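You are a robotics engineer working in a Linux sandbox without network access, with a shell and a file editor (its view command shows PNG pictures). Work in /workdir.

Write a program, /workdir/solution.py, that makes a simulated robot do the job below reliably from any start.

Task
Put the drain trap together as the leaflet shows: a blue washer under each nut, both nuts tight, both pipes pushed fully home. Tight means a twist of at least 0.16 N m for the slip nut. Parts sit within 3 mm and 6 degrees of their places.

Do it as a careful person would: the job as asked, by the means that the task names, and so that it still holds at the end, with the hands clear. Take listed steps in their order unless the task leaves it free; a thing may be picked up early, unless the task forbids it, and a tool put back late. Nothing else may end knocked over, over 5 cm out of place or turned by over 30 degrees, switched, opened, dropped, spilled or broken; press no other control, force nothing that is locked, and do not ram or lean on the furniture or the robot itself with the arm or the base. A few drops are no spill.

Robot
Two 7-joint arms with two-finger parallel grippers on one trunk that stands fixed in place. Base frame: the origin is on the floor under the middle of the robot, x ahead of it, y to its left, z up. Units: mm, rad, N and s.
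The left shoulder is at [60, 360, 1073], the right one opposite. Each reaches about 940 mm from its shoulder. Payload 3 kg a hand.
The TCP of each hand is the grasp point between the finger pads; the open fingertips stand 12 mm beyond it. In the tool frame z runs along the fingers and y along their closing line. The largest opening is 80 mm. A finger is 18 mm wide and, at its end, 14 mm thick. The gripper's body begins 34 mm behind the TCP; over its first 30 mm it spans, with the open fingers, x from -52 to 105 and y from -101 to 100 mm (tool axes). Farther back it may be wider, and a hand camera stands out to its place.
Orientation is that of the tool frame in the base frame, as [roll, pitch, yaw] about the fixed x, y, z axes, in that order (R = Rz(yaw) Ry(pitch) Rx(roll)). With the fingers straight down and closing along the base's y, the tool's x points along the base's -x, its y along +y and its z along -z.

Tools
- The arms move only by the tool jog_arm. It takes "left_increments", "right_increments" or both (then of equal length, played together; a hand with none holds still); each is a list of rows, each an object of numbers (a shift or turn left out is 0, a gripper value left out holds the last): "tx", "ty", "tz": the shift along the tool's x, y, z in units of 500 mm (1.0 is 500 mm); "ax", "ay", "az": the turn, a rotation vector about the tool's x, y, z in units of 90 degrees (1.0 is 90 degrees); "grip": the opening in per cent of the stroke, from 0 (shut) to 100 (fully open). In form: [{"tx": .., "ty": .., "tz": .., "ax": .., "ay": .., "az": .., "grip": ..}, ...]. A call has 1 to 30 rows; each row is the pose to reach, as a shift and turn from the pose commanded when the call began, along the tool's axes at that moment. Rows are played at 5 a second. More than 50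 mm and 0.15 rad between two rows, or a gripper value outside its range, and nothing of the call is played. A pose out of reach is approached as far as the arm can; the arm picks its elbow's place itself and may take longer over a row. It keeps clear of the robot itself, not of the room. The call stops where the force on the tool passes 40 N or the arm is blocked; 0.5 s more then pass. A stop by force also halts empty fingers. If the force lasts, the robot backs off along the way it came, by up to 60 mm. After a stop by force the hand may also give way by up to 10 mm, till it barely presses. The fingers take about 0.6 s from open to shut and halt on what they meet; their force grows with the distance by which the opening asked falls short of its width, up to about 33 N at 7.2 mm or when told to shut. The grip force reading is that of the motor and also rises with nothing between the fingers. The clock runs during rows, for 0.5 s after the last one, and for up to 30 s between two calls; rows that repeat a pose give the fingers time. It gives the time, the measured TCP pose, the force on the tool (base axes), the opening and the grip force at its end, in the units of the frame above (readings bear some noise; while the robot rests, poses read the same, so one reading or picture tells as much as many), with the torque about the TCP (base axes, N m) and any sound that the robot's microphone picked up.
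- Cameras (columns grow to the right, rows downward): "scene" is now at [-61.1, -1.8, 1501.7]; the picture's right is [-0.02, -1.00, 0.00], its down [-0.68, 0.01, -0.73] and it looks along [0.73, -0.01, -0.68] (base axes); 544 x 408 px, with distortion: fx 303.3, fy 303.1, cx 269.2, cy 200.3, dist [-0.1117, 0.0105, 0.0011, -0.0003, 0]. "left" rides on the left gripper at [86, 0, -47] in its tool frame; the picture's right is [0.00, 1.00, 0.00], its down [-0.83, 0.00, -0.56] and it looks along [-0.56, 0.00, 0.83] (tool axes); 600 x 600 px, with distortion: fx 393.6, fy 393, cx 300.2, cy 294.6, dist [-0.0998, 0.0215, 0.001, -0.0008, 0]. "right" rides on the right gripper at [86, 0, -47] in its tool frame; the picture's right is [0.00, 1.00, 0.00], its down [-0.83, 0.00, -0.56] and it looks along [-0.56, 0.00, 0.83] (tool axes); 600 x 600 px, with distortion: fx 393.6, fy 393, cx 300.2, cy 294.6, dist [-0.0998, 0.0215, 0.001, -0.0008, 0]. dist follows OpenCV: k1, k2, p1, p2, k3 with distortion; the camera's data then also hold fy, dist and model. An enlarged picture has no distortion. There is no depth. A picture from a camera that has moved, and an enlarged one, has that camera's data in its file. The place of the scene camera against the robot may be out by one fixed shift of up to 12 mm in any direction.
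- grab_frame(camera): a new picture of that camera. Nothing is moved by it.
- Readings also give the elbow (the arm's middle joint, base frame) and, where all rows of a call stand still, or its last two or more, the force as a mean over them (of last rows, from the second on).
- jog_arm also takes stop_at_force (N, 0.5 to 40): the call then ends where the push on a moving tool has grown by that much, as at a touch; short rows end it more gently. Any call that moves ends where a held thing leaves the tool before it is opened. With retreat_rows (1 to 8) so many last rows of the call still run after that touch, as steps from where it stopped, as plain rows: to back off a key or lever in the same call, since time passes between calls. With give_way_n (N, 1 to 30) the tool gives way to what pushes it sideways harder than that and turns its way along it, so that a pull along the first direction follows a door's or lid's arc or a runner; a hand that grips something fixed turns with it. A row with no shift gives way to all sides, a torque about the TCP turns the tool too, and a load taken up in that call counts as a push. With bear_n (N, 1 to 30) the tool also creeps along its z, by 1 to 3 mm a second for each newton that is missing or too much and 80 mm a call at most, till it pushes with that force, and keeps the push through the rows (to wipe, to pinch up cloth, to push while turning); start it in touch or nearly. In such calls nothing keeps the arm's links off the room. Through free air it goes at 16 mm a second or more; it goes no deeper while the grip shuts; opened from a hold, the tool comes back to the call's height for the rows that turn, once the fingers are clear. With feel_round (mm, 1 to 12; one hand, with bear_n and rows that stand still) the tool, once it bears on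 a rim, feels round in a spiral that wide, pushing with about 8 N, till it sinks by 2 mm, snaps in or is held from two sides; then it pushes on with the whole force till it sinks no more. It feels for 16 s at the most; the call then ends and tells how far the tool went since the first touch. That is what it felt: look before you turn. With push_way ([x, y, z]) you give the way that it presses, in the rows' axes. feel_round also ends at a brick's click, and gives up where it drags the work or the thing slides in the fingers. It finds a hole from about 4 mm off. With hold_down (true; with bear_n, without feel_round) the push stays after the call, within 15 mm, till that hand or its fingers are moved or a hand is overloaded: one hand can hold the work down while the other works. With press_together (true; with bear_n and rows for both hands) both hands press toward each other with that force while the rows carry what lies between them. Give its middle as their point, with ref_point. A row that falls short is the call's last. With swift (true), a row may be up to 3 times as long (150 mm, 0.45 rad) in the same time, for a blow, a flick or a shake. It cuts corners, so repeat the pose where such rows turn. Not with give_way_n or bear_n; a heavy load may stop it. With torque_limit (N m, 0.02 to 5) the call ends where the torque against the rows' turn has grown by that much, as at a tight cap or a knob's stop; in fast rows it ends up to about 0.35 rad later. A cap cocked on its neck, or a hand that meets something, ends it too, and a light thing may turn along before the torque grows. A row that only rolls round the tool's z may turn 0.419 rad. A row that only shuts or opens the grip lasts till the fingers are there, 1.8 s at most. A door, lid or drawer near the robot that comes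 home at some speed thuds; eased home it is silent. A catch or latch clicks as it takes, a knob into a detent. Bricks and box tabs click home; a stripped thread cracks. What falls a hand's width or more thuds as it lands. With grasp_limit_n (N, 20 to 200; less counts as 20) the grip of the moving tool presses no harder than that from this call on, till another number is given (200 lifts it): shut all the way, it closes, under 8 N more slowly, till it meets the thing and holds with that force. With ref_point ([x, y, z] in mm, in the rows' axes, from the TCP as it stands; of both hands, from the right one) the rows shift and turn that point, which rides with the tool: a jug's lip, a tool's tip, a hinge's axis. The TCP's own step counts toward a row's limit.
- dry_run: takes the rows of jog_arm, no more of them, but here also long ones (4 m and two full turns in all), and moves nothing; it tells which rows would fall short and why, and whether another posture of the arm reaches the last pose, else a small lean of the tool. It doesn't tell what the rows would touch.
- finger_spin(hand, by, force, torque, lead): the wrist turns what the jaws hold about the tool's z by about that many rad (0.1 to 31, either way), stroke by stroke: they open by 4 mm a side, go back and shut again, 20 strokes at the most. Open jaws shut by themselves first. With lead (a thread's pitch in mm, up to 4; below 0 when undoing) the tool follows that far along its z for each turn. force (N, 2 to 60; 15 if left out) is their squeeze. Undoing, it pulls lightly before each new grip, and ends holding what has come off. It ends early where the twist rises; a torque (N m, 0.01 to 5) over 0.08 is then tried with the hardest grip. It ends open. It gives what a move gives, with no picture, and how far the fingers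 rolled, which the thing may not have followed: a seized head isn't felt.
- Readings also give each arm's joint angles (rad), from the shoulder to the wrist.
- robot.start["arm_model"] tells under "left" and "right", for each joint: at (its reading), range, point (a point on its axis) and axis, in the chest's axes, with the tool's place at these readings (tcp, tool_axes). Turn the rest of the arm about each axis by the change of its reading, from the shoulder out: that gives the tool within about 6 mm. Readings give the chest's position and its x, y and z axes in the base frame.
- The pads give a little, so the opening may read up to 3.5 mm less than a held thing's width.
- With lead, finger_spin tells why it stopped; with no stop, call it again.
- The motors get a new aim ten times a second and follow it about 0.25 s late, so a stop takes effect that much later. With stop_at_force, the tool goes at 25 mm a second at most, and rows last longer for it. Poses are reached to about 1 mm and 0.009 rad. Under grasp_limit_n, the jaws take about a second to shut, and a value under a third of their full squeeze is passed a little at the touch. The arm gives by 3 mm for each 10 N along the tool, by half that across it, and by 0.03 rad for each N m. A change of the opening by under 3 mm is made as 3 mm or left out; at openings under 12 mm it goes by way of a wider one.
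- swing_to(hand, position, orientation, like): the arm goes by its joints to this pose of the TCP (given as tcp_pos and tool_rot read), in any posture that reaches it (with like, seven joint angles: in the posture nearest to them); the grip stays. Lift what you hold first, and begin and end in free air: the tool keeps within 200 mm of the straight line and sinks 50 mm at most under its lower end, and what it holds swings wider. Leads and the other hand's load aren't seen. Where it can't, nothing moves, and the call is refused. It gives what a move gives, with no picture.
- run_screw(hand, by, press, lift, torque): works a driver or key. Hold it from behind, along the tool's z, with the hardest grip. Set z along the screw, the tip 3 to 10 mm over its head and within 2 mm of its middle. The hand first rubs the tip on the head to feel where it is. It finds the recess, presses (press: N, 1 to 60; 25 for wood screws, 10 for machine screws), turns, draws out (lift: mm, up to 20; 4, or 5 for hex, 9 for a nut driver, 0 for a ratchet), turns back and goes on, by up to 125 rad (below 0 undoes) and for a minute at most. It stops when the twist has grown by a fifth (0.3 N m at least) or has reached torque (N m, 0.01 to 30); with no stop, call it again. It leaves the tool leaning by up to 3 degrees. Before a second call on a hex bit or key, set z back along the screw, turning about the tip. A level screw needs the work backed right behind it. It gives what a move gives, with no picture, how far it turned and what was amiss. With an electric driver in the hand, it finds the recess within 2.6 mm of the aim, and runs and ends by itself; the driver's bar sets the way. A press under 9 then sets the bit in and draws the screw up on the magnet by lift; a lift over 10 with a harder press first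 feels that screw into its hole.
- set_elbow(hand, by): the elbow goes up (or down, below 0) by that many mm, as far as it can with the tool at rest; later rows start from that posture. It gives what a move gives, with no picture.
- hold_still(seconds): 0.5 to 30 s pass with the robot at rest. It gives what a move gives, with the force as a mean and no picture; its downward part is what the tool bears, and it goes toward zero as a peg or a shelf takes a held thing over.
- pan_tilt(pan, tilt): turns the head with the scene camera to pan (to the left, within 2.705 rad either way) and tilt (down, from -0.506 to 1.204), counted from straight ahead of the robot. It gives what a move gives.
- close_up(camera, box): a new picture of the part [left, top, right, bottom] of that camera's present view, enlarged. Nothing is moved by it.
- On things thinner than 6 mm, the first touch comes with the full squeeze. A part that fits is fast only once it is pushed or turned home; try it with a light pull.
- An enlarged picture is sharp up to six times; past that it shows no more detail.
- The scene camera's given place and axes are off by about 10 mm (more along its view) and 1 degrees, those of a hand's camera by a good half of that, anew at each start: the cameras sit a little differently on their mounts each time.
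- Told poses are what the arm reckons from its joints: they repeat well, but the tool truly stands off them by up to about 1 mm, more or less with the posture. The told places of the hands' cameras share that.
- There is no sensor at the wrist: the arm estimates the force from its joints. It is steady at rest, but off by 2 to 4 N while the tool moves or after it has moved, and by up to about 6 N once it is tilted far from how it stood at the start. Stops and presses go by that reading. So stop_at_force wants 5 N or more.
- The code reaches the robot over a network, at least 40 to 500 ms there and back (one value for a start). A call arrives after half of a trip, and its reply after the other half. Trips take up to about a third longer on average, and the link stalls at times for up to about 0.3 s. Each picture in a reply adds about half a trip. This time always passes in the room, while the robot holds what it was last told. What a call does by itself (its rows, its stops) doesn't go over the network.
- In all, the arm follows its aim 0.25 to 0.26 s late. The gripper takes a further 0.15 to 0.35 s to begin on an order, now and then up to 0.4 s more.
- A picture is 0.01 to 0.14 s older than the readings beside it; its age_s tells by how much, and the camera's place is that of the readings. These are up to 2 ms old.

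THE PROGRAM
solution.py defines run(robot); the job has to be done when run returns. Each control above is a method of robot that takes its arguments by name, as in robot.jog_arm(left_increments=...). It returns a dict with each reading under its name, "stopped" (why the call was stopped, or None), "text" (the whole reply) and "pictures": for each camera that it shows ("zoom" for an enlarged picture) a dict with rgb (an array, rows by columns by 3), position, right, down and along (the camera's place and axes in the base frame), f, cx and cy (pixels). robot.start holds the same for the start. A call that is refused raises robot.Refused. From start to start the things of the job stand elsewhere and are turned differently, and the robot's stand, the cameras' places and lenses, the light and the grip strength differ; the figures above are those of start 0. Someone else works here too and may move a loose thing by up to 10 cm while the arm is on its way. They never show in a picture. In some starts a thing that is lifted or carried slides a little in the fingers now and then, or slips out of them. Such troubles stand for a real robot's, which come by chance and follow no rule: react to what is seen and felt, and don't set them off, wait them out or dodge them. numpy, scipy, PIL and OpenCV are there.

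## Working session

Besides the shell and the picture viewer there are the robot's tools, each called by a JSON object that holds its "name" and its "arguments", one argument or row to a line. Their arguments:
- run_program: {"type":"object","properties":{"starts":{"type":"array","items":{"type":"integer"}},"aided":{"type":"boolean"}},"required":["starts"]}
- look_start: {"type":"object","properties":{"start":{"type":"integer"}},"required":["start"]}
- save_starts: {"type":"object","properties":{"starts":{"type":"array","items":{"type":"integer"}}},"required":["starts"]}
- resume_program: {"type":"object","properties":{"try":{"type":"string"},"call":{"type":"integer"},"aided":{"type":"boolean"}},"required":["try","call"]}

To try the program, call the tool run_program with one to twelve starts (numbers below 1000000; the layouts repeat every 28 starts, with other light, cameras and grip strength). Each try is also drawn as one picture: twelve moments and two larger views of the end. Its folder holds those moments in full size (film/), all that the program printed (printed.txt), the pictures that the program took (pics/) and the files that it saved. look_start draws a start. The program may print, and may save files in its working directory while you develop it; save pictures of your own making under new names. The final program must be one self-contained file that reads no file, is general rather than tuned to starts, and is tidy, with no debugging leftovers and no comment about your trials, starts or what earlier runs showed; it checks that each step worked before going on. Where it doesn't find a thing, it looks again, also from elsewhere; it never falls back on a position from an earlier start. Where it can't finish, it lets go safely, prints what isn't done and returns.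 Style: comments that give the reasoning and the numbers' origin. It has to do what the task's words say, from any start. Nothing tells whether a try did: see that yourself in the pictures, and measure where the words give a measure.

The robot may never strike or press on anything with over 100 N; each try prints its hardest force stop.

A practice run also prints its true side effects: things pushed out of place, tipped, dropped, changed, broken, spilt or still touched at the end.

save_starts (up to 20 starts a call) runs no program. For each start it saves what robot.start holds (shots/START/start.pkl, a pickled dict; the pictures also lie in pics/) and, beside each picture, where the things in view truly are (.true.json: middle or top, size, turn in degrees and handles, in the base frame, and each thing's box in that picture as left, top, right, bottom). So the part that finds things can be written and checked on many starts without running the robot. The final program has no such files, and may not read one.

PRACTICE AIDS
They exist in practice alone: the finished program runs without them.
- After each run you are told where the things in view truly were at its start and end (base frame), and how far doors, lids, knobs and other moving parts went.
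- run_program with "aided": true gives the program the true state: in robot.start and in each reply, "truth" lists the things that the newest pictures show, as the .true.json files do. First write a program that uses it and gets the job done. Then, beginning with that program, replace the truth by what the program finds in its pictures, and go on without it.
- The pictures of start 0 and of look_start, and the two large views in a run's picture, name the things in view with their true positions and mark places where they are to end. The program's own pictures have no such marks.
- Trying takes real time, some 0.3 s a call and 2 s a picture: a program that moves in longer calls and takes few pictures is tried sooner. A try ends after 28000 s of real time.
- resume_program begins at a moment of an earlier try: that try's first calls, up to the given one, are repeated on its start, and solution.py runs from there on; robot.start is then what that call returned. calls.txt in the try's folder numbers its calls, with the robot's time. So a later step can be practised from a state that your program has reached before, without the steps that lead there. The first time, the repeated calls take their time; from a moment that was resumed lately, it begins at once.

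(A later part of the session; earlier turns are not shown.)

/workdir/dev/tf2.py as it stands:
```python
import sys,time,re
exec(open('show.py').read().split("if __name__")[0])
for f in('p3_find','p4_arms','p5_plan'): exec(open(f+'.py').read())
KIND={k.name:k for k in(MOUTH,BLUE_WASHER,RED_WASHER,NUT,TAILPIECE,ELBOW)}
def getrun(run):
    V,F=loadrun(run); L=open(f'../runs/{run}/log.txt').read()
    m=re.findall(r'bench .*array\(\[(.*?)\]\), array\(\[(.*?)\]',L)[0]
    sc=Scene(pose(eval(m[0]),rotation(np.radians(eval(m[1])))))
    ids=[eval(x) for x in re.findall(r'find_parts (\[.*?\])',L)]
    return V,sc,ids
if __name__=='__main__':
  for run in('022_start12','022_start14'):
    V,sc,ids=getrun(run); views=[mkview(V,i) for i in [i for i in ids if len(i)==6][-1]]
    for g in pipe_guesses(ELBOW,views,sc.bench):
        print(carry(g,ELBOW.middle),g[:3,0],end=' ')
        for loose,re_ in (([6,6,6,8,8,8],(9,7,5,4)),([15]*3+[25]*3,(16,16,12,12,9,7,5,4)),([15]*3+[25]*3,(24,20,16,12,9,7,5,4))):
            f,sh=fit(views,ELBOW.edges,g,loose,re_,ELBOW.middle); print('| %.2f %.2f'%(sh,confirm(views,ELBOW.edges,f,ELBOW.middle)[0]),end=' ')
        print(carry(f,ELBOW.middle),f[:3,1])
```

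{"name": "run_program", "arguments": {
  "starts": [119,122,7,136,65,10,115,117],
  "aided": true
}}

```text
start 119: the program ran to its end; ended at 647 s after 275 calls; force stops 0; side effects: none; picture: runs/043_start119/film.png
truly, at the start (base frame, mm): slip washer middle [668.0, 175.0, 770.0], turned -90.0 degrees; slip washer middle [668.0, -45.0, 770.0], turned -90.0 degrees; flanged tailpiece middle [852.0, 272.0, 812.0], turned 83.0 degrees; outlet elbow middle [813.0, -135.0, 815.0], turned -90.0 degrees; flange washer middle [580.0, 140.0, 755.0], turned 79.0 degrees; slip nut middle [678.0, 275.0, 768.0], turned -90.0 degrees; slip nut middle [689.0, 29.0, 768.0], turned 169.0 degrees
truly, at the end (base frame, mm): slip washer middle [792.0, 20.0, 877.0], turned -124.0 degrees; slip washer middle [794.0, 110.0, 907.0], turned -139.0 degrees; flanged tailpiece middle [794.0, 110.0, 930.0], turned 70.0 degrees; outlet elbow middle [793.0, -20.0, 902.0], turned -89.0 degrees; flange washer middle [794.0, 110.0, 982.0], turned 157.0 degrees; slip nut middle [793.0, 20.0, 875.0], turned -130.0 degrees; slip nut middle [793.0, 110.0, 905.0], turned 161.0 degrees
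l {'gain': (1.45, 1.4, 1.35)}
r {'noise': 8, 'gain': (1.2, 1, 0.75)}
the outlet elbow does not sit right at the low mouth
The trap is together.

start 122: the program ran to its end; ended at 671 s after 280 calls; force stops 0; side effects: none; picture: runs/043_start122/film.png
truly, at the start (base frame, mm): slip washer middle [668.0, 125.0, 770.0], turned -90.0 degrees; slip washer middle [668.0, -95.0, 770.0], turned -90.0 degrees; flanged tailpiece middle [796.0, 343.0, 761.0], turned 169.0 degrees; outlet elbow middle [813.0, -185.0, 815.0], turned -90.0 degrees; flange washer middle [602.0, -186.0, 764.0], turned -23.0 degrees; slip nut middle [584.0, 130.0, 764.0], turned -87.0 degrees; slip nut middle [678.0, -195.0, 768.0], turned -90.0 degrees; trap bend middle [793.0, 15.0, 832.0], turned -90.0 degrees; trap board middle [743.0, 15.0, 789.0], turned -90.0 degrees
truly, at the end (base frame, mm): slip washer middle [793.0, 60.0, 907.0], turned -90.0 degrees; slip washer middle [793.0, -30.0, 877.0], turned -90.0 degrees; flanged tailpiece middle [793.0, 60.0, 930.0], turned -5.0 degrees; outlet elbow middle [793.0, -70.0, 902.0], turned -90.0 degrees; flange washer middle [792.0, 60.0, 982.0], turned 7.0 degrees; slip nut middle [793.0, 60.0, 905.0], turned -148.0 degrees; slip nut middle [793.0, -30.0, 875.0], turned -65.0 degrees
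l {'gain': (0.6, 0.75, 0.62), 'noise': 4, 'blur': 0.8}
r {'blur': 1.5}
the left hand did not get through: stopped in row 13 (left hand): the held thing left the tool; the commanded 
The trap is together.

start 7: the program ran to its end; ended at 1359 s after 566 calls; force stops 0; side effects: none; picture: runs/043_start7/film.png
truly, at the start (base frame, mm): slip washer middle [668.0, 175.0, 770.0], turned -90.0 degrees; slip washer middle [668.0, -45.0, 770.0], turned -90.0 degrees; flanged tailpiece middle [852.0, 272.0, 812.0], turned 83.0 degrees; outlet elbow middle [813.0, -135.0, 815.0], turned -90.0 degrees; flange washer middle [580.0, 140.0, 755.0], turned 79.0 degrees; slip nut middle [678.0, 275.0, 768.0], turned -90.0 degrees; slip nut middle [689.0, 29.0, 768.0], turned 169.0 degrees
truly, at the end (base frame, mm): flanged tailpiece middle [794.0, 109.0, 930.0], turned 113.0 degrees; outlet elbow middle [792.0, -21.0, 902.0], turned -90.0 degrees; flange washer middle [737.0, 142.0, 764.0], turned 113.0 degrees; slip nut middle [793.0, 20.0, 875.0], turned -131.0 degrees; slip nut middle [793.0, 110.0, 905.0], turned 175.0 degrees
l {'gain': (0.78, 1, 1.22), 'blur': 1.0}
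r {'gain': (1.45, 1.4, 1.35)}
the left hand did not get through: stopped in row 14 (left hand): the held thing left the tool; the commanded 
the red washer had to be fetched with the tailpiece
the red washer had to be fetched with the tailpiece
the red washer had to be fetched with the tailpiece
the red washer had to be fetched with the tailpiece
the red washer had to be fetched with the tailpiece
the red washer had to be fetched with the tailpiece
the red washer had to be fetched with the tailpiece
the red washer had to be fetched with the tailpiece
the red washer had to be fetched with the tailpiece
Giving up: 10 attempts failed
Not done: fit the red washer at the high mouth
Not done: align the outlet elbow at the low mouth

start 136: the program ran to its end; ended at 601 s after 250 calls; force stops 0; side effects: none; picture: runs/043_start136/film.png
truly, at the start (base frame, mm): slip washer middle [668.0, 225.0, 770.0], turned -90.0 degrees; slip washer middle [668.0, 5.0, 770.0], turned -90.0 degrees; flanged tailpiece middle [714.0, 415.0, 794.0], turned 99.0 degrees; outlet elbow middle [813.0, -85.0, 815.0], turned -90.0 degrees; flange washer middle [619.0, 144.0, 764.0], turned -36.0 degrees; slip nut middle [605.0, 298.0, 768.0], turned 15.0 degrees; slip nut middle [720.0, -110.0, 768.0], turned 5.0 degrees; trap bend middle [793.0, 115.0, 832.0], turned -90.0 degrees; trap board middle [743.0, 115.0, 789.0], turned -90.0 degrees
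truly, at the end (base frame, mm): slip washer middle [793.0, 70.0, 877.0], turned -112.0 degrees; slip washer middle [793.0, 160.0, 907.0], turned -87.0 degrees; flanged tailpiece middle [793.0, 160.0, 930.0], turned 84.0 degrees; outlet elbow middle [793.0, 29.0, 902.0], turned -90.0 degrees; flange washer middle [794.0, 160.0, 982.0], turned -32.0 degrees; slip nut middle [793.0, 70.0, 875.0], turned -69.0 degrees; slip nut middle [793.0, 160.0, 905.0], turned 6.0 degrees
l {'noise': 8, 'gain': (1.2, 1, 0.75)}
r {'gain': (0.55, 0.5, 0.42), 'noise': 3}
the slip nut is no longer where it was seen
The trap is together.

start 65: the program ran to its end; ended at 663 s after 213 calls; force stops 0; side effects: none; picture: runs/043_start65/film.png
truly, at the start (base frame, mm): slip washer middle [668.0, 75.0, 770.0], turned -90.0 degrees; slip washer middle [668.0, -145.0, 770.0], turned -90.0 degrees; flanged tailpiece middle [736.0, 87.0, 812.0], turned -176.0 degrees; outlet elbow middle [813.0, -235.0, 815.0], turned -90.0 degrees; flange washer middle [695.0, -11.0, 764.0], turned -169.0 degrees; slip nut middle [600.0, 114.0, 768.0], turned -178.0 degrees; slip nut middle [744.0, -197.0, 768.0], turned 14.0 degrees
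truly, at the end (base frame, mm): slip washer middle [674.0, 24.0, 769.0], turned -52.0 degrees; slip washer middle [793.0, -81.0, 877.0], turned -81.0 degrees; flanged tailpiece middle [736.0, 87.0, 812.0], turned -176.0 degrees; outlet elbow middle [813.0, -235.0, 815.0], turned -90.0 degrees; flange washer middle [695.0, -11.0, 764.0], turned -169.0 degrees; slip nut middle [600.0, 114.0, 768.0], turned -178.0 degrees; slip nut middle [744.0, -197.0, 768.0], turned 14.0 degrees
l {'gain': (0.78, 1, 1.22), 'blur': 1.0}
r {'gain': (0.6, 0.75, 0.62), 'noise': 4, 'blur': 0.8}
the blue washer did not stay at the high mouth
the fingers met something beside the blue washer
the fingers met something beside the blue washer
the fingers met something beside the blue washer
the fingers met something beside the blue washer
the fingers met something beside the blue washer
the fingers met something beside the blue washer
the fingers met something beside the blue washer
the fingers met something beside the blue washer
the fingers met something beside the blue washer
Giving up: 10 attempts failed
Not done: fit the blue washer at the high mouth
Not done: fit the slip nut at the low mouth
Not done: tighten the slip nut at the low mouth
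Not done: fit the slip nut at the high mouth
Not done: tighten the slip nut at the high mouth
Not done: fit the tailpiece at the high mouth
Not done: fit the outlet elbow at the low mouth
Not done: fit the red washer at the high mouth
Not done: align the outlet elbow at the low mouth

start 10: the program ran to its end; ended at 594 s after 258 calls; force stops 0; side effects: none; picture: runs/043_start10/film.png
truly, at the start (base frame, mm): slip washer middle [668.0, 125.0, 770.0], turned -90.0 degrees; slip washer middle [668.0, -95.0, 770.0], turned -90.0 degrees; flanged tailpiece middle [796.0, 343.0, 761.0], turned 169.0 degrees; outlet elbow middle [813.0, -185.0, 815.0], turned -90.0 degrees; flange washer middle [602.0, -186.0, 764.0], turned -23.0 degrees; slip nut middle [584.0, 130.0, 764.0], turned -87.0 degrees; slip nut middle [678.0, -195.0, 768.0], turned -90.0 degrees; trap bend middle [793.0, 15.0, 832.0], turned -90.0 degrees; trap board middle [743.0, 15.0, 789.0], turned -90.0 degrees
truly, at the end (base frame, mm): slip washer middle [793.0, 60.0, 907.0], turned -93.0 degrees; slip washer middle [794.0, -30.0, 877.0], turned -90.0 degrees; flanged tailpiece middle [792.0, 60.0, 930.0], turned -4.0 degrees; outlet elbow middle [794.0, -71.0, 902.0], turned -90.0 degrees; flange washer middle [792.0, 60.0, 982.0], turned 1.0 degrees; slip nut middle [793.0, 60.0, 905.0], turned -8.0 degrees; slip nut middle [794.0, -30.0, 875.0], turned -65.0 degrees
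l {'gain': (0.55, 0.5, 0.42), 'noise': 3}
r {'gain': (1.45, 1.4, 1.35)}
The trap is together.

start 115: the program ran to its end; ended at 538 s after 257 calls; force stops 0; side effects: none; picture: runs/043_start115/film.png
truly, at the start (base frame, mm): slip washer middle [668.0, 125.0, 770.0], turned -90.0 degrees; slip washer middle [668.0, -95.0, 770.0], turned -90.0 degrees; flanged tailpiece middle [829.0, 264.0, 812.0], turned -7.0 degrees; outlet elbow middle [813.0, -185.0, 815.0], turned -90.0 degrees; flange washer middle [600.0, 47.0, 764.0], turned -31.0 degrees; slip nut middle [678.0, 225.0, 768.0], turned -90.0 degrees; slip nut middle [701.0, -187.0, 768.0], turned -77.0 degrees; trap bend middle [793.0, 15.0, 832.0], turned -90.0 degrees
truly, at the end (base frame, mm): slip washer middle [793.0, 60.0, 907.0], turned -90.0 degrees; slip washer middle [793.0, -30.0, 877.0], turned -83.0 degrees; flanged tailpiece middle [793.0, 60.0, 930.0], turned -17.0 degrees; outlet elbow middle [794.0, -70.0, 902.0], turned -90.0 degrees; flange washer middle [793.0, 61.0, 982.0], turned -25.0 degrees; slip nut middle [793.0, 60.0, 905.0], turned -102.0 degrees; slip nut middle [793.0, -30.0, 875.0], turned -51.0 degrees
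l {'noise': 8, 'gain': (1.2, 1, 0.75)}
r {'noise': 8, 'gain': (1.2, 1, 0.75)}
The trap is together.

start 117: the program ran to its end; ended at 813 s after 357 calls; force stops 0; side effects: none; picture: runs/043_start117/film.png
truly, at the start (base frame, mm): slip washer middle [668.0, 175.0, 770.0], turned -90.0 degrees; slip washer middle [668.0, -45.0, 770.0], turned -90.0 degrees; flanged tailpiece middle [748.0, 211.0, 812.0], turned 96.0 degrees; outlet elbow middle [813.0, -135.0, 815.0], turned -90.0 degrees; flange washer middle [684.0, 74.0, 764.0], turned -147.0 degrees; slip nut middle [583.0, 166.0, 764.0], turned 111.0 degrees; slip nut middle [701.0, -142.0, 768.0], turned -81.0 degrees; trap bend middle [793.0, 65.0, 832.0], turned -90.0 degrees; trap board middle [743.0, 65.0, 789.0], turned -90.0 degrees
truly, at the end (base frame, mm): slip washer middle [793.0, 111.0, 907.0], turned -101.0 degrees; slip washer middle [794.0, 20.0, 877.0], turned -110.0 degrees; flanged tailpiece middle [794.0, 111.0, 930.0], turned 86.0 degrees; outlet elbow middle [793.0, -20.0, 902.0], turned -91.0 degrees; flange washer middle [794.0, 111.0, 982.0], turned -146.0 degrees; slip nut middle [793.0, 110.0, 905.0], turned 97.0 degrees; slip nut middle [793.0, 20.0, 875.0], turned -94.0 degrees
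l {'gain': (1.45, 1.4, 1.35)}
r {'gain': (0.6, 0.75, 0.62), 'noise': 4, 'blur': 0.8}
the left hand did not get through: stopped in row 11 (left hand): the held thing left the tool; the commanded 
the outlet elbow does not go down at the low mouth
The trap is together.
```

```bash
cd /workdir/dev; cat lg.sh ctx.sh; cat tf4.py | head -40; grep -n "PRINT\|STEP" ../runs/043_start65/log.txt | head -12; sed -n 60,150p ../runs/043_start65/log.txt | cut -c1-210
```

```text
#!/bin/sh
# lg.sh run from to : compact log
awk "/$2/,/$3/" /workdir/runs/$1/log.txt | sed -e 's/ T \[[^]]*\]//' -e 's/_attempt2\///; s/attempt\///' -e "s/{'stop_at_force': \([0-9.]*\)}/s\1/" -e 's/stopped in row //' -e 's/  */ /g' | cut -c1-${4:-170}
#!/bin/sh
# ctx.sh run regex nth lines : filtered lines before the nth match
sed -e 's/ T \[[^]]*\]//; s/ E \[[^]]*\]//; s/  */ /g; s/_attempt2\///; s/attempt\///' -e "s/{'stop_at_force': \([0-9.]*\)}/s\1/" /workdir/runs/$1/log.txt | grep -v "survey/travel\|park/move\|let_go/" | awk -v n=$3 -v k=$4 '{a[NR]=$0} /'"$2"'/{if(++c==n){for(i=NR-k;i<=NR;i++)print a[i]; exit}}' | cut -c1-${5:-150}
exec(open('tf2.py').read().split("if __name__=='__main__':\n  for")[0])
def state(run,n=None):
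    S=pickle.load(open(f'../runs/{run}/states.pkl','rb')); st=S[max(k for k in S if n is None or k<=n)]
    sc=Scene(st['bench']); sc.stacks={w:[Part(KIND[k],f) for k,f in s] for w,s in st['stacks'].items()}
    return sc,[KIND[k] for a,k,w in st['todo'] if a=='fit']
def show(parts): return ' '.join(k.name[:3]+str(carry(f,k.middle).round().astype(int).tolist())+('' if f[2,2]>.99 else 't%.0f'%angle(f[:3,2],Z)) for k,f in parts)
if __name__=='__main__':
  for a in sys.argv[1:]:
    run,k=a.split(':'); V,sc,ids=getrun(run); I=[i for i in ids if len(i)==4 or i[0]==2 and len(i)==6][int(k)]
    wanted=[BLUE_WASHER]*2+[NUT]*2+[TAILPIECE,ELBOW,RED_WASHER]
    if I[0]>2 and os.path.exists(f'../runs/{run}/states.pkl'): sc,wanted=state(run,V[I[0]][5])
    t=time.time(); P=find_parts([mkview(V,i) for i in I],sc,wanted); print(a,len(P),len(wanted),'%.0fs'%(time.time()-t),show(P),flush=True)
1:PRINT l {'gain': (0.78, 1, 1.22), 'blur': 1.0}
2:PRINT r {'gain': (0.6, 0.75, 0.62), 'noise': 4, 'blur': 0.8}
32:STEP 12 fit blue washer low real 213
69:STEP 34 fit blue washer high real 299
113:PRINT the blue washer did not stay at the high mouth
133:PRINT the fingers met something beside the blue washer
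153:PRINT the fingers met something beside the blue washer
173:PRINT the fingers met something beside the blue washer
193:PRINT the fingers met something beside the blue washer
213:PRINT the fingers met something beside the blue washer
234:PRINT the fingers met something beside the blue washer
254:PRINT the fingers met something beside the blue washer
      TRUE slip washer [792.0, -81.0, 884.0] yaw -81.0 tilt 0 [879.0, 888.0]
  31 83.7 fit/insert/lower/feel r {'stop_at_force': 7.0} [793.6, -80.2, 888.8] y30.6 t4.7 F [-0.5, -0.3, 1.6] T [-0.06, 0.05, 0.0] E [345.0, -259.0, 1195.9] o 44.8 29.4 STOP stopped in row 6 (right hand): the f
      TRUE slip washer [793.0, -81.0, 880.0] yaw -81.0 tilt 0 [876.0, 884.0]
  32 85.0 fit/insert/release/grip r  [792.3, -80.3, 888.9] y30.6 t4.7 F [0.2, -0.2, 0.2] T [0.0, 0.12, 0.05] E [345.0, -258.9, 1196.9] o 77.8 0.1  
      TRUE slip washer [793.0, -80.0, 877.0] yaw -81.0 tilt 0 [873.0, 881.0]
      TRUE outlet elbow [813.0, -235.0, 815.0] yaw -90.0 tilt 4 [753.0, 876.0]
  33 86.7 insert/release/rise/move r  [791.9, -80.5, 938.9] y30.6 t4.9 F [-0.4, -1.4, -0.8] T [0.21, 0.11, -0.05] E [337.0, -261.9, 1216.0] o 77.8 0.0  
    fit 11 view 14 blue_washer [792.83 -79.81 872.19] d [-0.78  0.49 -2.82] axis [-0.06 -0.08] yaw 0.6 share 0.88
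SEAT True blue washer low [-0.1   0.25 -1.47] tilt 0.1
STEP 34 fit blue washer high real 299
  35 93.7 can_reach/make_room/park/move r  [458.7, -430.2, 1109.9] y-0.0 t0.3 F [-0.8, -1.0, 0.3] T [0.07, -0.01, 0.06] E [-12.1, -371.9, 1391.1] o 77.8 0.0  
  37 98.8 take/pick/travel/move l  [665.1, 72.5, 833.4] y-31.9 t10.0 F [0.3, -1.6, 3.4] T [0.25, 0.22, 0.04] E [299.9, 280.2, 1279.0] o 61.9 0.0  
    fit 12 view 15 blue_washer [669.03  73.66 766.28] d [ 1.49  0.85 -3.5 ] axis [-0.36  0.49] yaw 8.0 share 0.96
  39 100.8 fit/take/pick/move l  [668.9, 73.3, 801.3] y-31.9 t10.0 F [0.3, -2.3, 3.5] T [0.31, 0.1, 0.03] E [313.8, 275.1, 1260.1] o 61.9 0.1  
    fit 13 view 16 blue_washer [668.87  73.87 766.51] d [-0.14  0.18  0.22] axis [-0.25  0.32] yaw 8.0 share 0.99
  41 103.0 fit/take/pick/feel l {'stop_at_force': 7.0} [668.0, 73.8, 780.9] y-31.9 t10.0 F [1.2, -2.0, 3.3] T [0.38, 0.16, 0.11] E [321.2, 271.8, 1248.1] o 61.9 0.1  
  42 104.7 fit/take/pick/grip l  [668.0, 73.9, 781.0] y-31.9 t10.0 F [1.2, -2.0, 3.4] T [0.39, 0.16, 0.11] E [321.2, 271.8, 1248.1] o 44.5 29.0  
      TRUE slip washer [668.0, 74.0, 770.0] yaw -90.0 tilt 0 [766.0, 774.0]
  43 106.3 take/pick/lift/move l  [668.4, 73.9, 831.0] y-31.9 t10.0 F [-1.2, -1.0, 0.7] T [0.11, -0.06, -0.01] E [302.9, 280.0, 1276.0] o 44.5 28.7  
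      TRUE slip washer [668.0, 75.0, 820.0] yaw -90.0 tilt 1 [816.0, 825.0]
    fit 14 view 17 blue_washer [668.9   73.52 816.82] d [-0.35 -0.37  0.31] axis [-0.1   0.96] yaw 8.0 share 0.98
    fit 15 view 17 blue_washer [668.37  73.83 817.15] d [-0.88 -0.06  0.64] axis [0.12 0.83] yaw 8.0 share 0.99
  46 110.5 insert/lower/travel/move l  [791.7, 8.9, 962.4] y-29.6 t9.2 F [-0.3, -1.0, 1.0] T [0.16, 0.05, 0.06] E [338.1, 242.8, 1197.0] o 44.5 28.3  
      TRUE slip washer [792.0, 9.0, 951.0] yaw -87.0 tilt 1 [947.0, 956.0]
    fit 16 view 18 blue_washer [794.51   7.96 946.82] d [ 2.36 -0.85 -1.39] axis [-1.23  1.15] yaw 10.4 share 0.45
    fit 17 view 18 blue_washer [795.01   7.75 946.51] d [ 2.86 -1.06 -1.71] axis [-1.52  0.98] yaw 10.4 share 0.47
    fit 18 view 18 blue_washer [802.05   3.5  936.  ] d [  9.9   -5.3  -12.21] axis [ 9.91 -4.29] yaw 11.1 share 0.51
    fit 19 view 18 blue_washer [781.93  14.41 954.64] d [-10.23   5.6    6.43] axis [ 46.35 -24.14] yaw 36.1 share 0.58
    fit 20 view 18 mouth [793.48   9.27 907.06] d [ 1.84  1.04 -1.62] axis [0. 0.] yaw -0.3 share 0.88
  48 114.1 fit/insert/lower/move l  [778.9, 16.6, 950.7] y-30.4 t19.9 F [0.3, -3.2, 2.1] T [0.43, 0.15, 0.13] E [317.0, 261.9, 1247.9] o 44.5 29.2  
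      TRUE slip washer [781.0, 16.0, 940.0] yaw -88.0 tilt 10 [930.0, 949.0]
      TRUE slip washer [781.0, 16.0, 939.0] yaw -88.0 tilt 10 [930.0, 948.0]
    fit 21 view 19 blue_washer [797.7    7.21 925.54] d [ 4.27 -1.86 -1.38] axis [-2.91  0.28] yaw 9.9 share 0.38
    fit 22 view 19 blue_washer [804.63   2.31 922.77] d [11.2  -6.76 -4.15] axis [-5.09  0.58] yaw 9.8 share 0.43
    fit 23 view 19 mouth [793.84   9.12 907.93] d [ 0.36 -0.15  1.16] axis [0. 0.] yaw -0.3 share 0.80
  50 117.9 fit/insert/lower/move l  [770.6, 22.6, 941.6] y-30.6 t15.2 F [-0.1, -2.3, 2.6] T [0.34, 0.14, 0.08] E [321.0, 266.1, 1244.8] o 44.5 28.7  
      TRUE slip washer [771.0, 23.0, 931.0] yaw -89.0 tilt 5 [924.0, 938.0]
      TRUE slip washer [771.0, 22.0, 931.0] yaw -89.0 tilt 5 [924.0, 938.0]
    fit 24 view 20 blue_washer [790.67  10.46 912.32] d [-2.83  2.19  0.99] axis [0.46 1.26] yaw 9.2 share 0.41
    fit 25 view 20 blue_washer [786.77  12.82 913.96] d [-6.73  4.55  2.63] axis [ 4.8  -1.87] yaw 9.3 share 0.49
    fit 26 view 20 blue_washer [784.85  13.66 915.11] d [-8.65  5.39  3.78] axis [ 5.43 -1.75] yaw 9.3 share 0.55
    fit 27 view 20 blue_washer [781.01  15.8  912.99] d [-12.49   7.53   1.66] axis [ 39.76 -23.65] yaw 23.3 share 0.65
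  52 124.0 fit/insert/lower/move l  [768.0, 24.9, 915.4] y-30.3 t68.8 F [1.4, -4.1, 1.0] T [0.27, 0.28, 0.06] E [247.9, 140.0, 1225.1] o 44.2 29.4  
      TRUE slip washer [775.0, 21.0, 910.0] yaw -103.0 tilt 59 [880.0, 939.0]
  53 126.0 fit/insert/lower/feel l {'stop_at_force': 7.0} [767.8, 24.9, 908.0] y-30.3 t68.8 F [1.1, -4.6, 2.9] T [0.34, 0.3, 0.14] E [248.9, 138.1, 1220.9] o 44.2 29.1 STOP stopped in row 7 (left hand): the for
      TRUE slip washer [775.0, 21.0, 903.0] yaw -103.0 tilt 59 [873.0, 932.0]
      TRUE slip washer [794.0, -80.0, 877.0] yaw -81.0 tilt 0 [873.0, 881.0]
      TRUE trap bend [794.0, -35.0, 832.0] yaw -90.0 tilt 0 [758.0, 906.0]
  54 127.3 fit/insert/release/grip l  [767.8, 25.0, 907.9] y-30.3 t68.8 F [1.6, -4.7, 1.9] T [0.36, 0.31, 0.15] E [248.9, 138.1, 1220.9] o 54.3 0.0  
      TRUE slip washer [674.0, 24.0, 769.0] yaw -52.0 tilt 18 [757.0, 781.0]
      TRUE slip washer [793.0, -81.0, 877.0] yaw -81.0 tilt 0 [873.0, 881.0]
  55 129.0 insert/release/rise/move l  [768.0, 25.4, 958.2] y-30.3 t68.8 F [0.5, -3.3, -1.0] T [0.12, -0.02, 0.02] E [239.0, 149.9, 1247.0] o 54.3 0.0  
    fit 28 view 21 blue_washer [796.86   7.22 903.07] d [ 3. -2.  2.] axis [0.22 0.04] yaw 9.2 share 0.00
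PRINT the blue washer did not stay at the high mouth
  57 130.6 _attempt2/attempt/let_go/grip l  [768.1, 25.4, 958.4] y-30.3 t68.8 F [0.8, -3.2, -1.1] T [0.12, 0.0, 0.01] E [239.0, 149.9, 1247.0] o 64.4 0.1  
  58 132.2 attempt/let_go/rise/move l  [769.0, 26.2, 1008.0] y-30.3 t68.8 F [0.7, -6.5, 0.4] T [0.42, 0.09, 0.33] E [231.0, 163.0, 1269.1] o 64.4 0.1  
  59 136.7 attempt/survey/travel/move l  [624.3, 165.8, 1138.7] y-14.8 t0.2 F [0.8, -2.1, 1.5] T [0.28, 0.13, 0.0] E [154.8, 268.9, 1372.1] o 80.1 0.0  
  61 140.3 attempt/survey/travel/move r  [621.0, -233.0, 1139.7] y15.1 t0.4 F [0.1, -0.3, 0.9] T [-0.02, -0.06, 0.01] E [153.0, -339.0, 1384.9] o 77.8 0.1  
  63 143.9 attempt/survey/travel/move l  [765.5, 255.4, 1098.8] y-69.8 t0.3 F [-1.1, -1.5, 2.3] T [0.08, -0.01, 0.01] E [286.9, 257.1, 1283.9] o 80.1 0.0  
  65 147.6 attempt/survey/travel/move r  [760.0, -325.5, 1099.4] y69.9 t0.4 F [0.0, -2.1, 0.7] T [0.24, 0.06, 0.02] E [277.9, -353.1, 1315.9] o 77.8 0.0  
find_parts [22, 23, 24, 25] 28s
     blue washer [673.16  21.87 771.86] [-0.14  0.26  0.95]
     outlet elbow [ 811.56 -228.25  829.18] [ 0.   -0.05  1.  ]
     tailpiece [735.05  84.93 813.84] [0.   0.01 1.  ]
     red washer [694.22 -12.95 766.96] [-0.01 -0.01  1.  ]
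     slip nut [599.46 112.21 769.94] [0.01 0.   1.  ]
     slip nut [ 742.65 -197.65  771.41] [-0.01 -0.02  1.  ]
  67 177.0 can_reach/make_room/park/move r  [460.2, -429.4, 1111.6] y-0.1 t0.2 F [0.0, 0.7, -0.4] T [-0.17, 0.01, 0.02] E [-9.0, -356.0, 1392.0] o 77.8 0.0  
  69 182.7 take/pick/travel/move l  [675.0, 34.8, 829.8] y-12.2 t34.2 F [-0.4, -2.3, 1.0] T [0.25, 0.06, 0.08] E [245.0, 155.9, 1247.8] o 54.0 0.0  
    fit 29 view 26 blue_washer [675.74  21.54 765.06] d [ 2.01  0.72 -2.98] axis [-9.93 15.58] yaw -3.0 share 0.99
  71 184.7 fit/take/pick/move l  [673.3, 29.8, 798.7] y-11.9 t36.2 F [0.3, -2.5, 2.1] T [0.31, 0.29, 0.12] E [253.9, 145.9, 1226.0] o 54.0 0.1  
    fit 30 view 27 blue_washer [675.63  21.62 765.57] d [-0.11  0.09  0.51] axis [-9.96 15.65] yaw -3.0 share 0.99
  73 186.4 fit/take/pick/feel l {'stop_at_force': 7.0} [673.2, 27.7, 790.5] y-11.9 t36.1 F [0.1, -2.4, 2.3] T [0.33, 0.23, 0.23] E [256.1, 144.0, 1218.8] o 54.0 0.0 STOP stopped in row 4 (left hand): the force 
PRINT the fingers met something beside the blue washer
  74 187.7 _attempt2/attempt/let_go/grip l  [673.0, 27.9, 791.0] y-11.9 t36.1 F [0.2, -1.9, 3.5] T [0.36, 0.23, 0.11] E [255.8, 144.1, 1220.0] o 63.8 0.0  
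  75 189.4 attempt/let_go/rise/move l  [675.4, 38.4, 837.9] y-11.9 t36.1 F [-0.4, -3.0, -1.3] T [0.22, -0.03, 0.08] E [244.1, 159.0, 1252.9] o 64.1 0.1  
  76 193.1 attempt/survey/travel/move l  [626.3, 166.4, 1139.3] y-15.0 t0.3 F [-1.1, -0.1, 3.5] T [0.07, -0.12, 0.09] E [156.1, 259.1, 1368.0] o 80.1 0.0  
  78 196.7 attempt/survey/travel/move r  [620.7, -234.4, 1138.2] y14.7 t0.4 F [0.0, -0.2, 0.7] T [-0.07, -0.16, 0.04] E [153.1, -341.0, 1384.9] o 77.8 0.0  
  80 200.3 attempt/survey/travel/move l  [766.1, 254.9, 1097.7] y-70.0 t0.1 F [-1.8, -2.3, 0.6] T [0.23, -0.1, 0.0] E [285.9, 254.1, 1282.9] o 80.1 0.2  
  82 203.9 attempt/survey/travel/move r  [760.2, -325.2, 1099.8] y69.8 t0.5 F [-0.4, 0.7, 0.3] T [-0.18, 0.03, -0.02] E [280.9, -361.7, 1314.1] o 77.8 0.0  
find_parts [28, 29, 30, 31] 18s
     outlet elbow [ 811.73 -228.15  829.05] [ 0.   -0.05  1.  ]
     blue washer [673.27  21.94 771.84] [-0.15  0.26  0.95]
     tailpiece [735.15  85.23 813.87] [0. 0. 1.]
     red washer [694.33 -12.92 766.94] [-0.   -0.02  1.  ]
     slip nut [599.65 112.21 769.98] [0.   0.01 1.  ]
     slip nut [ 742.57 -197.5   771.33] [-0.01 -0.03  1.  ]
  84 228.9 can_reach/make_room/park/move r  [460.0, -429.4, 1112.8] y-0.1 t0.4 F [-0.9, 0.6, 0.8] T [-0.05, -0.16, 0.03] E [-6.1, -341.1, 1391.9] o 77.8 0.0  
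  86 234.4 take/pick/travel/move l  [673.8, 34.1, 830.9] y-16.3 t30.3 F [0.9, -2.4, 2.1] T [0.29, 0.23, 0.14] E [239.9, 153.1, 1249.9] o 54.0 0.1  
    fit 31 view 32 blue_washer [675.49  21.22 765.29] d [ 1.63  0.34 -2.75] axis [-9.77 15.63] yaw 3.5 share 0.98
  88 236.4 fit/take/pick/move l  [673.6, 29.7, 797.8] y-16.5 t31.3 F [0.1, -0.4, 1.6] T [0.07, 0.14, 0.05] E [253.1, 148.0, 1229.0] o 54.0 0.1  
```

```bash
cd /workdir/dev; cat show.py; python3 show.py 043_start65 3 520 15 16 19 21 27 30
```

```text
# show.py run cols size items... ; item = fit index, or vN for a whole view
import sys
for f in('p1_core','p2_parts','util'): exec(open('/workdir/dev/'+f+'.py').read())
def loadrun(run):
    return pickle.load(open(glob.glob(f'/workdir/runs/{run}/dbg.pkl')[0],'rb'))
def mkview(V,i):
    h,p,tool,o,mount,n=V[i]; p=dict(p,rgb=cv2.imdecode(p['jpg'],1)[...,::-1]); v=View(p,tool@mount); hide_fingers(v,tool,o); v.tool=tool; v.id=i; return v
if __name__=='__main__':
    V,F=loadrun(sys.argv[1]); size=int(sys.argv[3]); ims=[]
    for it in sys.argv[4:]:
        if '_start' in it: V,F=loadrun(it); continue
        if it[0]=='v': im=overlay(mkview(V,int(it[1:])),[],size,crop=False); txt=it
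        else:
            vi,fr,e,sh,what=F[int(it)]; im=overlay(mkview(V,vi),[(fr,lambda eye:e.astype(float))],size,1.4); txt=f'{it} {what[-22:]} {sh:.2f}'
        cv2.putText(im,txt,(4,14),0,.45,(0,255,255),1); ims.append(im)
    sheet(ims,int(sys.argv[2]))
```

View /workdir/pics/m.png

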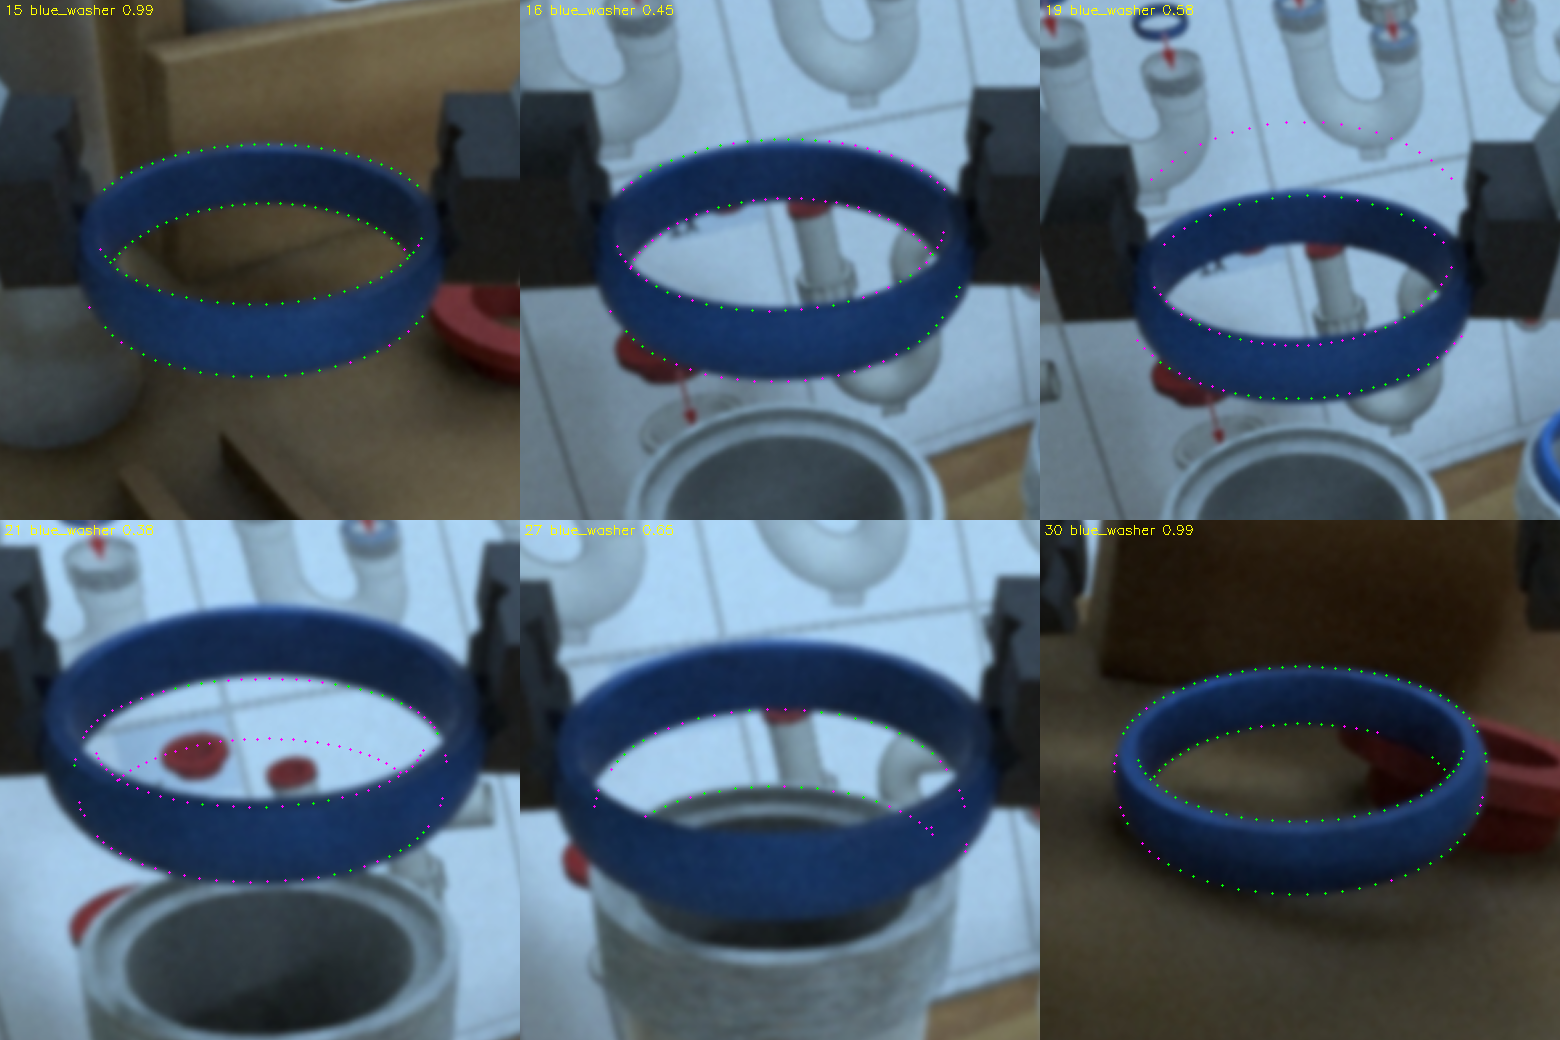

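```bash
cd /workdir/dev; grep "pick/feel" ../runs/043_start65/log.txt | cut -c1-175; grep "TRUE" ../runs/043_start65/log.txt | tail -8; cat tsim.py; ./ctx.sh 043_start7 "had to be fetched" 1 75 170 | grep -v "TRUE\|  *fit [0-9]"; grep "TRUE flange washer" ../runs/043_start7/log.txt | tail -5
```

```text
  19 68.6 fit/take/pick/feel r {'stop_at_force': 7.0} [668.1, -145.0, 779.3] y22.0 t5.1 F [0.0, 0.0, 2.6] T [-0.07, -0.12, 0.08] E [313.0, -273.9, 1261.1] o 61.9 0.0  
  41 103.0 fit/take/pick/feel l {'stop_at_force': 7.0} [668.0, 73.8, 780.9] y-31.9 t10.0 F [1.2, -2.0, 3.3] T [0.38, 0.16, 0.11] E [321.2, 271.8, 1248.1] o 61.9 0.1  
  73 186.4 fit/take/pick/feel l {'stop_at_force': 7.0} [673.2, 27.7, 790.5] y-11.9 t36.1 F [0.1, -2.4, 2.3] T [0.33, 0.23, 0.23] E [256.1, 144.0, 1218.8] o 54.0 0.0 STOP stopp
  90 238.2 fit/take/pick/feel l {'stop_at_force': 7.0} [672.7, 28.2, 789.8] y-16.5 t31.2 F [0.0, -0.6, 2.0] T [0.11, 0.14, 0.01] E [256.2, 145.9, 1223.9] o 53.8 0.2 STOP stopp
  107 288.5 fit/take/pick/feel l {'stop_at_force': 7.0} [674.1, 27.8, 789.4] y-18.7 t27.9 F [0.0, -1.7, 2.3] T [0.3, -0.03, 0.09] E [254.9, 145.2, 1222.9] o 54.0 0.3 STOP stop
  124 347.1 fit/take/pick/feel l {'stop_at_force': 7.0} [673.4, 27.8, 790.7] y-11.7 t35.5 F [2.0, -4.1, 3.4] T [0.47, 0.32, 0.12] E [255.2, 142.0, 1220.1] o 54.0 0.1 STOP stop
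  141 407.9 fit/take/pick/feel r {'stop_at_force': 7.0} [671.3, 27.0, 782.1] y67.5 t15.6 F [-0.4, 0.9, -0.9] T [-0.06, -0.17, 0.21] E [336.1, -242.1, 1201.2] o 61.9 0.0 STOP s
  159 471.4 fit/take/pick/feel l {'stop_at_force': 7.0} [673.8, 28.1, 789.9] y-18.0 t27.2 F [0.6, -4.2, 2.8] T [0.46, 0.18, 0.15] E [319.0, 252.1, 1239.9] o 53.8 0.0 STOP stop
  176 532.2 fit/take/pick/feel l {'stop_at_force': 7.0} [673.7, 28.0, 789.8] y-18.8 t27.4 F [-0.4, -2.9, 2.1] T [0.21, 0.05, 0.2] E [318.1, 251.1, 1239.7] o 53.8 0.0 STOP stop
  193 593.1 fit/take/pick/feel l {'stop_at_force': 7.0} [672.9, 27.5, 789.7] y-20.0 t32.5 F [-0.5, -2.3, 2.2] T [0.27, 0.18, 0.17] E [325.0, 258.0, 1234.0] o 53.8 0.0 STOP sto
  210 654.4 fit/take/pick/feel r {'stop_at_force': 7.0} [672.3, 26.5, 781.8] y67.7 t15.2 F [-0.7, -0.9, 1.3] T [-0.03, -0.32, 0.15] E [357.2, -280.1, 1182.0] o 61.9 0.1 STOP s
      TRUE slip washer [771.0, 23.0, 931.0] yaw -89.0 tilt 5 [924.0, 938.0]
      TRUE slip washer [771.0, 22.0, 931.0] yaw -89.0 tilt 5 [924.0, 938.0]
      TRUE slip washer [775.0, 21.0, 910.0] yaw -103.0 tilt 59 [880.0, 939.0]
      TRUE slip washer [775.0, 21.0, 903.0] yaw -103.0 tilt 59 [873.0, 932.0]
      TRUE slip washer [794.0, -80.0, 877.0] yaw -81.0 tilt 0 [873.0, 881.0]
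      TRUE trap bend [794.0, -35.0, 832.0] yaw -90.0 tilt 0 [758.0, 906.0]
      TRUE slip washer [674.0, 24.0, 769.0] yaw -52.0 tilt 18 [757.0, 781.0]
      TRUE slip washer [793.0, -81.0, 877.0] yaw -81.0 tilt 0 [873.0, 881.0]
# kinematic rehearsal of the planner: no pictures, no physics
exec(open('tplan.py').read().split("if __name__")[0]); exec(open('p6_job.py').read())
import builtins
LOG=[]
def _play(self,rows,**k):
    v=np.array([rows[-1][key] for key in ROW_KEYS]); J=self.job
    for r in rows:
        u=np.array([r[key] for key in ROW_KEYS]); t=self.aim@pose(500*u[:3],rotation(np.pi/2*u[3:]))
        h=min(J.scene.distance(carry(t,HAND)).min(),J.scene.over_floor(carry(t,HAND)).min())
        if h<1: LOG.append('HIT %.0f %s'%(h,t[:3,3])); break
        if self.slack(t)<-1: LOG.append('FAR %s'%t[:3,3]); break
    self.aim=self.aim@pose(500*v[:3],rotation(np.pi/2*v[3:]))
    self.readings[self.hand+'_tcp_pos']=self.aim[:3,3]; self.readings[self.hand+'_tool_rot']=Rotation.from_matrix(self.aim[:3,:3]).as_euler('xyz')
    if 'grip' in rows[-1]: self.readings[self.hand+'_opening']=rows[-1]['grip']*.8
Arm.tuck_in=lambda s:None; Arm.play=_play; Arm.can_follow=lambda *a:True
class V:
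    def project(s,p): return p
    def shows(s,p): return np.ones(len(p))
Arm.look=lambda s:V()
def _feel(self,tool,force,step=3):
    import traceback
    who=traceback.extract_stack()[-2].name; L=self.job.load
    if who=='lower': tool=shifted(tool,Z*(18+7*(L.kind is NUT)+1.5*(L.kind is BLUE_WASHER)))
    if who=='rake' and force==PUSH:
        d=(tool-self.aim)[:3,3]; LOG.append('rake %s'%d.round()); self.job.ring.frame=shifted(self.job.ring.frame,d-3*unit(d))
    self.move(tool); return who=='lower'
Arm.feel=_feel
Load.held=True
def _lal(self):
    L=self.load; L.part.frame=L.arm.tool@inverse(L.hold); L.arm.readings[L.arm.hand+'_opening']=L.kind.width-1; return V()
Job.look_at_load=_lal; Job.held_the_right_way=lambda s:bool(_lal(s)); Job.measure=Job.look_at_mouth=Job.look_at_elbow=lambda *a:True; Job.survey=lambda *a:None
def search(view,model,frames,*a): return frames[len(frames)//2]
_rake=Job.rake
def _rk(self,ring,which): self.ring=ring; return _rake(self,ring,which)
Job.rake=_rk
def _tight(self,kind,which):
    if not strokes(self.scene,self.arms,which): raise Trouble('no strokes')
    self.scene.stacks[which][-1].frame=self.scene.seat(kind,which)
Job.tighten=_tight
_L=Load.__init__
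def _li(self,part,arm,home): _L(self,part,arm,home); LOG.append(f'{part.kind.name[0]}{arm.hand[0]}y{arm.yaw(arm.tool):.0f}t{angle(arm.tool[:3,2],-Z):.0f}/{angle(self.hold[:3,2],-Z):.0f}')
Load.__init__=_li
def rehearse(s,change=None):
    sc,arms=true_scene(s); t0=time.time(); J=Job(arms[0].robot); J.scene=sc; LOG.clear(); J.robot.Refused=KeyError
    for a in J.arms: a.job=J
    try:
        while J.todo:
            if change: change(J)
            a,k,w=st=J.todo[0]
            try: getattr(J,a)(k,w); J.todo.remove(st)
            except Askew as e:
                LOG.append('ASKEW'); J.failures[st]+=1
                if J.failures[st]>2: raise
    except Trouble as e: LOG.append('FAIL '+str(e) if str(e) else '')
    print(s,' '.join(LOG),'%.0fs'%(time.time()-t0),flush=True)
if __name__=='__main__':
    for s in map(int,sys.argv[1:]): rehearse(s)
 233 524.9 fit/take/pick/move l [571.5, 140.3, 785.1] y-0.5 t23.4 F [1.0, 1.1, 1.3] o 60.2 0.0 
 235 526.8 fit/take/pick/feel l s7.0 [572.4, 141.3, 764.7] y-0.5 t23.4 F [-0.7, -0.3, 2.1] o 60.2 0.0 
 236 528.0 fit/take/pick/grip l [572.5, 141.1, 764.9] y-0.5 t22.9 F [0.1, 0.3, 0.3] o 42.2 34.1 
 237 529.6 take/pick/lift/move l [572.1, 141.3, 814.8] y-0.5 t22.8 F [1.4, 1.1, 2.1] o 42.2 34.1 
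 240 533.7 insert/lower/travel/move l [698.2, 124.9, 987.7] y45.1 t13.8 F [-2.6, 1.2, -0.1] o 30.1 0.0 STOP stopped in row 14 (left hand): the held thing left the tool; t
PRINT the left hand did not get through: stopped in row 14 (left hand): the held thing left the tool; the commanded pose is now the measured one
find_parts [59, 60, 61, 62] 11s
 red washer [737.85 140.43 762.15] [-0. 0. 1.]
 253 576.5 take/pick/travel/move l [791.8, 111.6, 1012.8] y-20.3 t50.0 F [-0.5, 2.3, 1.8] o 54.1 0.0 
 255 578.1 fetch/take/pick/move l [791.4, 112.5, 982.2] y-20.3 t50.0 F [0.1, 1.5, 1.4] o 54.1 0.1 
 257 580.0 fetch/take/pick/feel l s7.0 [791.4, 112.2, 963.2] y-20.3 t50.0 F [-0.5, 1.7, 1.5] o 54.1 0.0 
 258 581.2 fetch/take/pick/grip l [791.3, 112.2, 963.2] y-20.3 t50.0 F [-0.4, 1.7, 1.4] o 37.1 34.1 
 259 582.7 take/pick/lift/move l [791.6, 112.3, 1013.6] y-20.3 t50.0 F [-0.8, 1.1, 1.7] o 37.1 33.8 
 262 588.8 <genexpr>/hand_over/travel/move l [638.2, 89.0, 1068.8] y11.0 t67.5 F [0.0, 0.4, 1.5] o 37.1 33.7 
 264 591.3 <genexpr>/hand_over/travel/move/tuck_in l {'hand': 'left', 'by': 300} [638.1, 88.7, 1069.0] y11.1 t67.4 F [-0.6, 1.3, 2.2] o 37.1 34.2 ['left hand out of reach
 265 593.0 <genexpr>/hand_over/travel/move l [638.3, 89.1, 1068.7] y11.1 t67.4 F [-0.5, 1.5, 2.2] o 37.1 34.1 
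 266 598.7 take/<genexpr>/hand_over/move r [560.6, -61.8, 1095.9] y64.2 t67.7 F [0.9, -0.5, 2.0] o 54.1 0.1 
 268 601.4 take/<genexpr>/hand_over/move r [599.8, 11.3, 1061.1] y63.5 t67.3 F [1.6, -0.4, 1.9] o 54.1 0.0 
 269 604.0 take/<genexpr>/hand_over/feel r s11.0 [618.7, 43.5, 1045.1] y63.6 t67.2 F [1.8, 0.6, 2.0] o 54.1 0.1 
 270 605.1 take/<genexpr>/hand_over/grip r [618.9, 43.2, 1045.0] y63.5 t67.2 F [2.3, 0.2, 1.8] o 37.1 35.2 
 271 606.3 take/<genexpr>/hand_over/grip l [638.6, 88.9, 1068.8] y11.0 t67.4 F [-0.7, 1.8, 3.6] o 54.1 0.0 
 272 608.7 take/<genexpr>/hand_over/move l [581.5, 194.0, 1118.2] y11.2 t67.3 F [0.0, 2.4, 0.5] o 54.1 0.1 
 277 617.6 <genexpr>/hand_over/travel/move r [631.6, 40.8, 1047.6] y104.1 t70.7 F [1.5, -1.2, 1.9] o 37.1 33.9 
 278 621.6 take/<genexpr>/hand_over/move l [587.0, 207.7, 1111.1] y-8.8 t70.8 F [-0.2, 2.6, 3.8] o 54.1 0.1 
 280 624.2 take/<genexpr>/hand_over/move l [613.9, 128.3, 1081.0] y-8.8 t70.6 F [-0.7, 3.9, 0.9] o 54.1 0.0 
 281 626.8 take/<genexpr>/hand_over/feel l s11.0 [625.6, 92.4, 1067.6] y-8.8 t70.6 F [-1.8, 1.8, 2.7] o 54.1 0.2 
 282 627.9 take/<genexpr>/hand_over/grip l [625.5, 92.5, 1067.8] y-8.8 t70.6 F [-2.5, 1.7, 2.8] o 37.4 34.1 
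 283 629.3 take/<genexpr>/hand_over/grip r [631.5, 41.1, 1047.5] y104.1 t70.6 F [1.7, -2.0, 1.9] o 54.1 0.1 
 284 631.7 take/<genexpr>/hand_over/move r [594.6, -75.7, 1090.7] y103.9 t70.6 F [0.8, -0.3, 2.2] o 54.1 0.1 
 288 672.5 insert/lower/travel/move l [793.8, 109.9, 1041.6] y-20.3 t9.5 F [-1.3, 1.0, 2.9] o 37.4 34.2 
 290 675.0 fetch/insert/lower/move l [794.9, 108.5, 1022.0] y-20.3 t9.5 F [-2.2, 1.6, 3.6] o 37.4 34.2 
 292 677.1 fetch/insert/lower/move l [794.9, 108.5, 1006.4] y-20.3 t9.5 F [0.6, 0.3, 2.1] o 37.4 33.7 
 294 679.5 fetch/insert/lower/move l [794.9, 108.7, 1004.1] y-20.3 t9.5 F [-1.2, 0.5, 2.6] o 37.4 33.7 
 295 685.2 fetch/insert/lower/feel l s11.0 [794.4, 109.3, 963.4] y-20.3 t9.7 F [0.0, 0.8, 3.3] o 37.4 33.9 STOP stopped in row 26 (left hand): the force on the tool chang
 296 686.6 fetch/insert/release/grip l [794.2, 109.1, 963.0] y-20.3 t9.7 F [-0.6, 0.0, 2.5] o 70.4 0.1 
 297 688.1 insert/release/rise/move l [794.2, 108.6, 1013.1] y-20.3 t9.7 F [0.3, -0.4, 2.4] o 70.4 0.0 
SEAT True tailpiece high [-0.8 0.17 0.69] tilt 0.2
PRINT the red washer had to be fetched with the tailpiece
      TRUE flange washer [580.0, 140.0, 755.0] yaw 79.0 tilt 44 [731.0, 778.0]
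      TRUE flange washer [580.0, 140.0, 755.0] yaw 79.0 tilt 43 [731.0, 778.0]
      TRUE flange washer [580.0, 140.0, 754.0] yaw 79.0 tilt 43 [731.0, 778.0]
      TRUE flange washer [579.0, 140.0, 805.0] yaw 79.0 tilt 43 [782.0, 828.0]
      TRUE flange washer [737.0, 142.0, 764.0] yaw 113.0 tilt 0 [758.0, 771.0]
```

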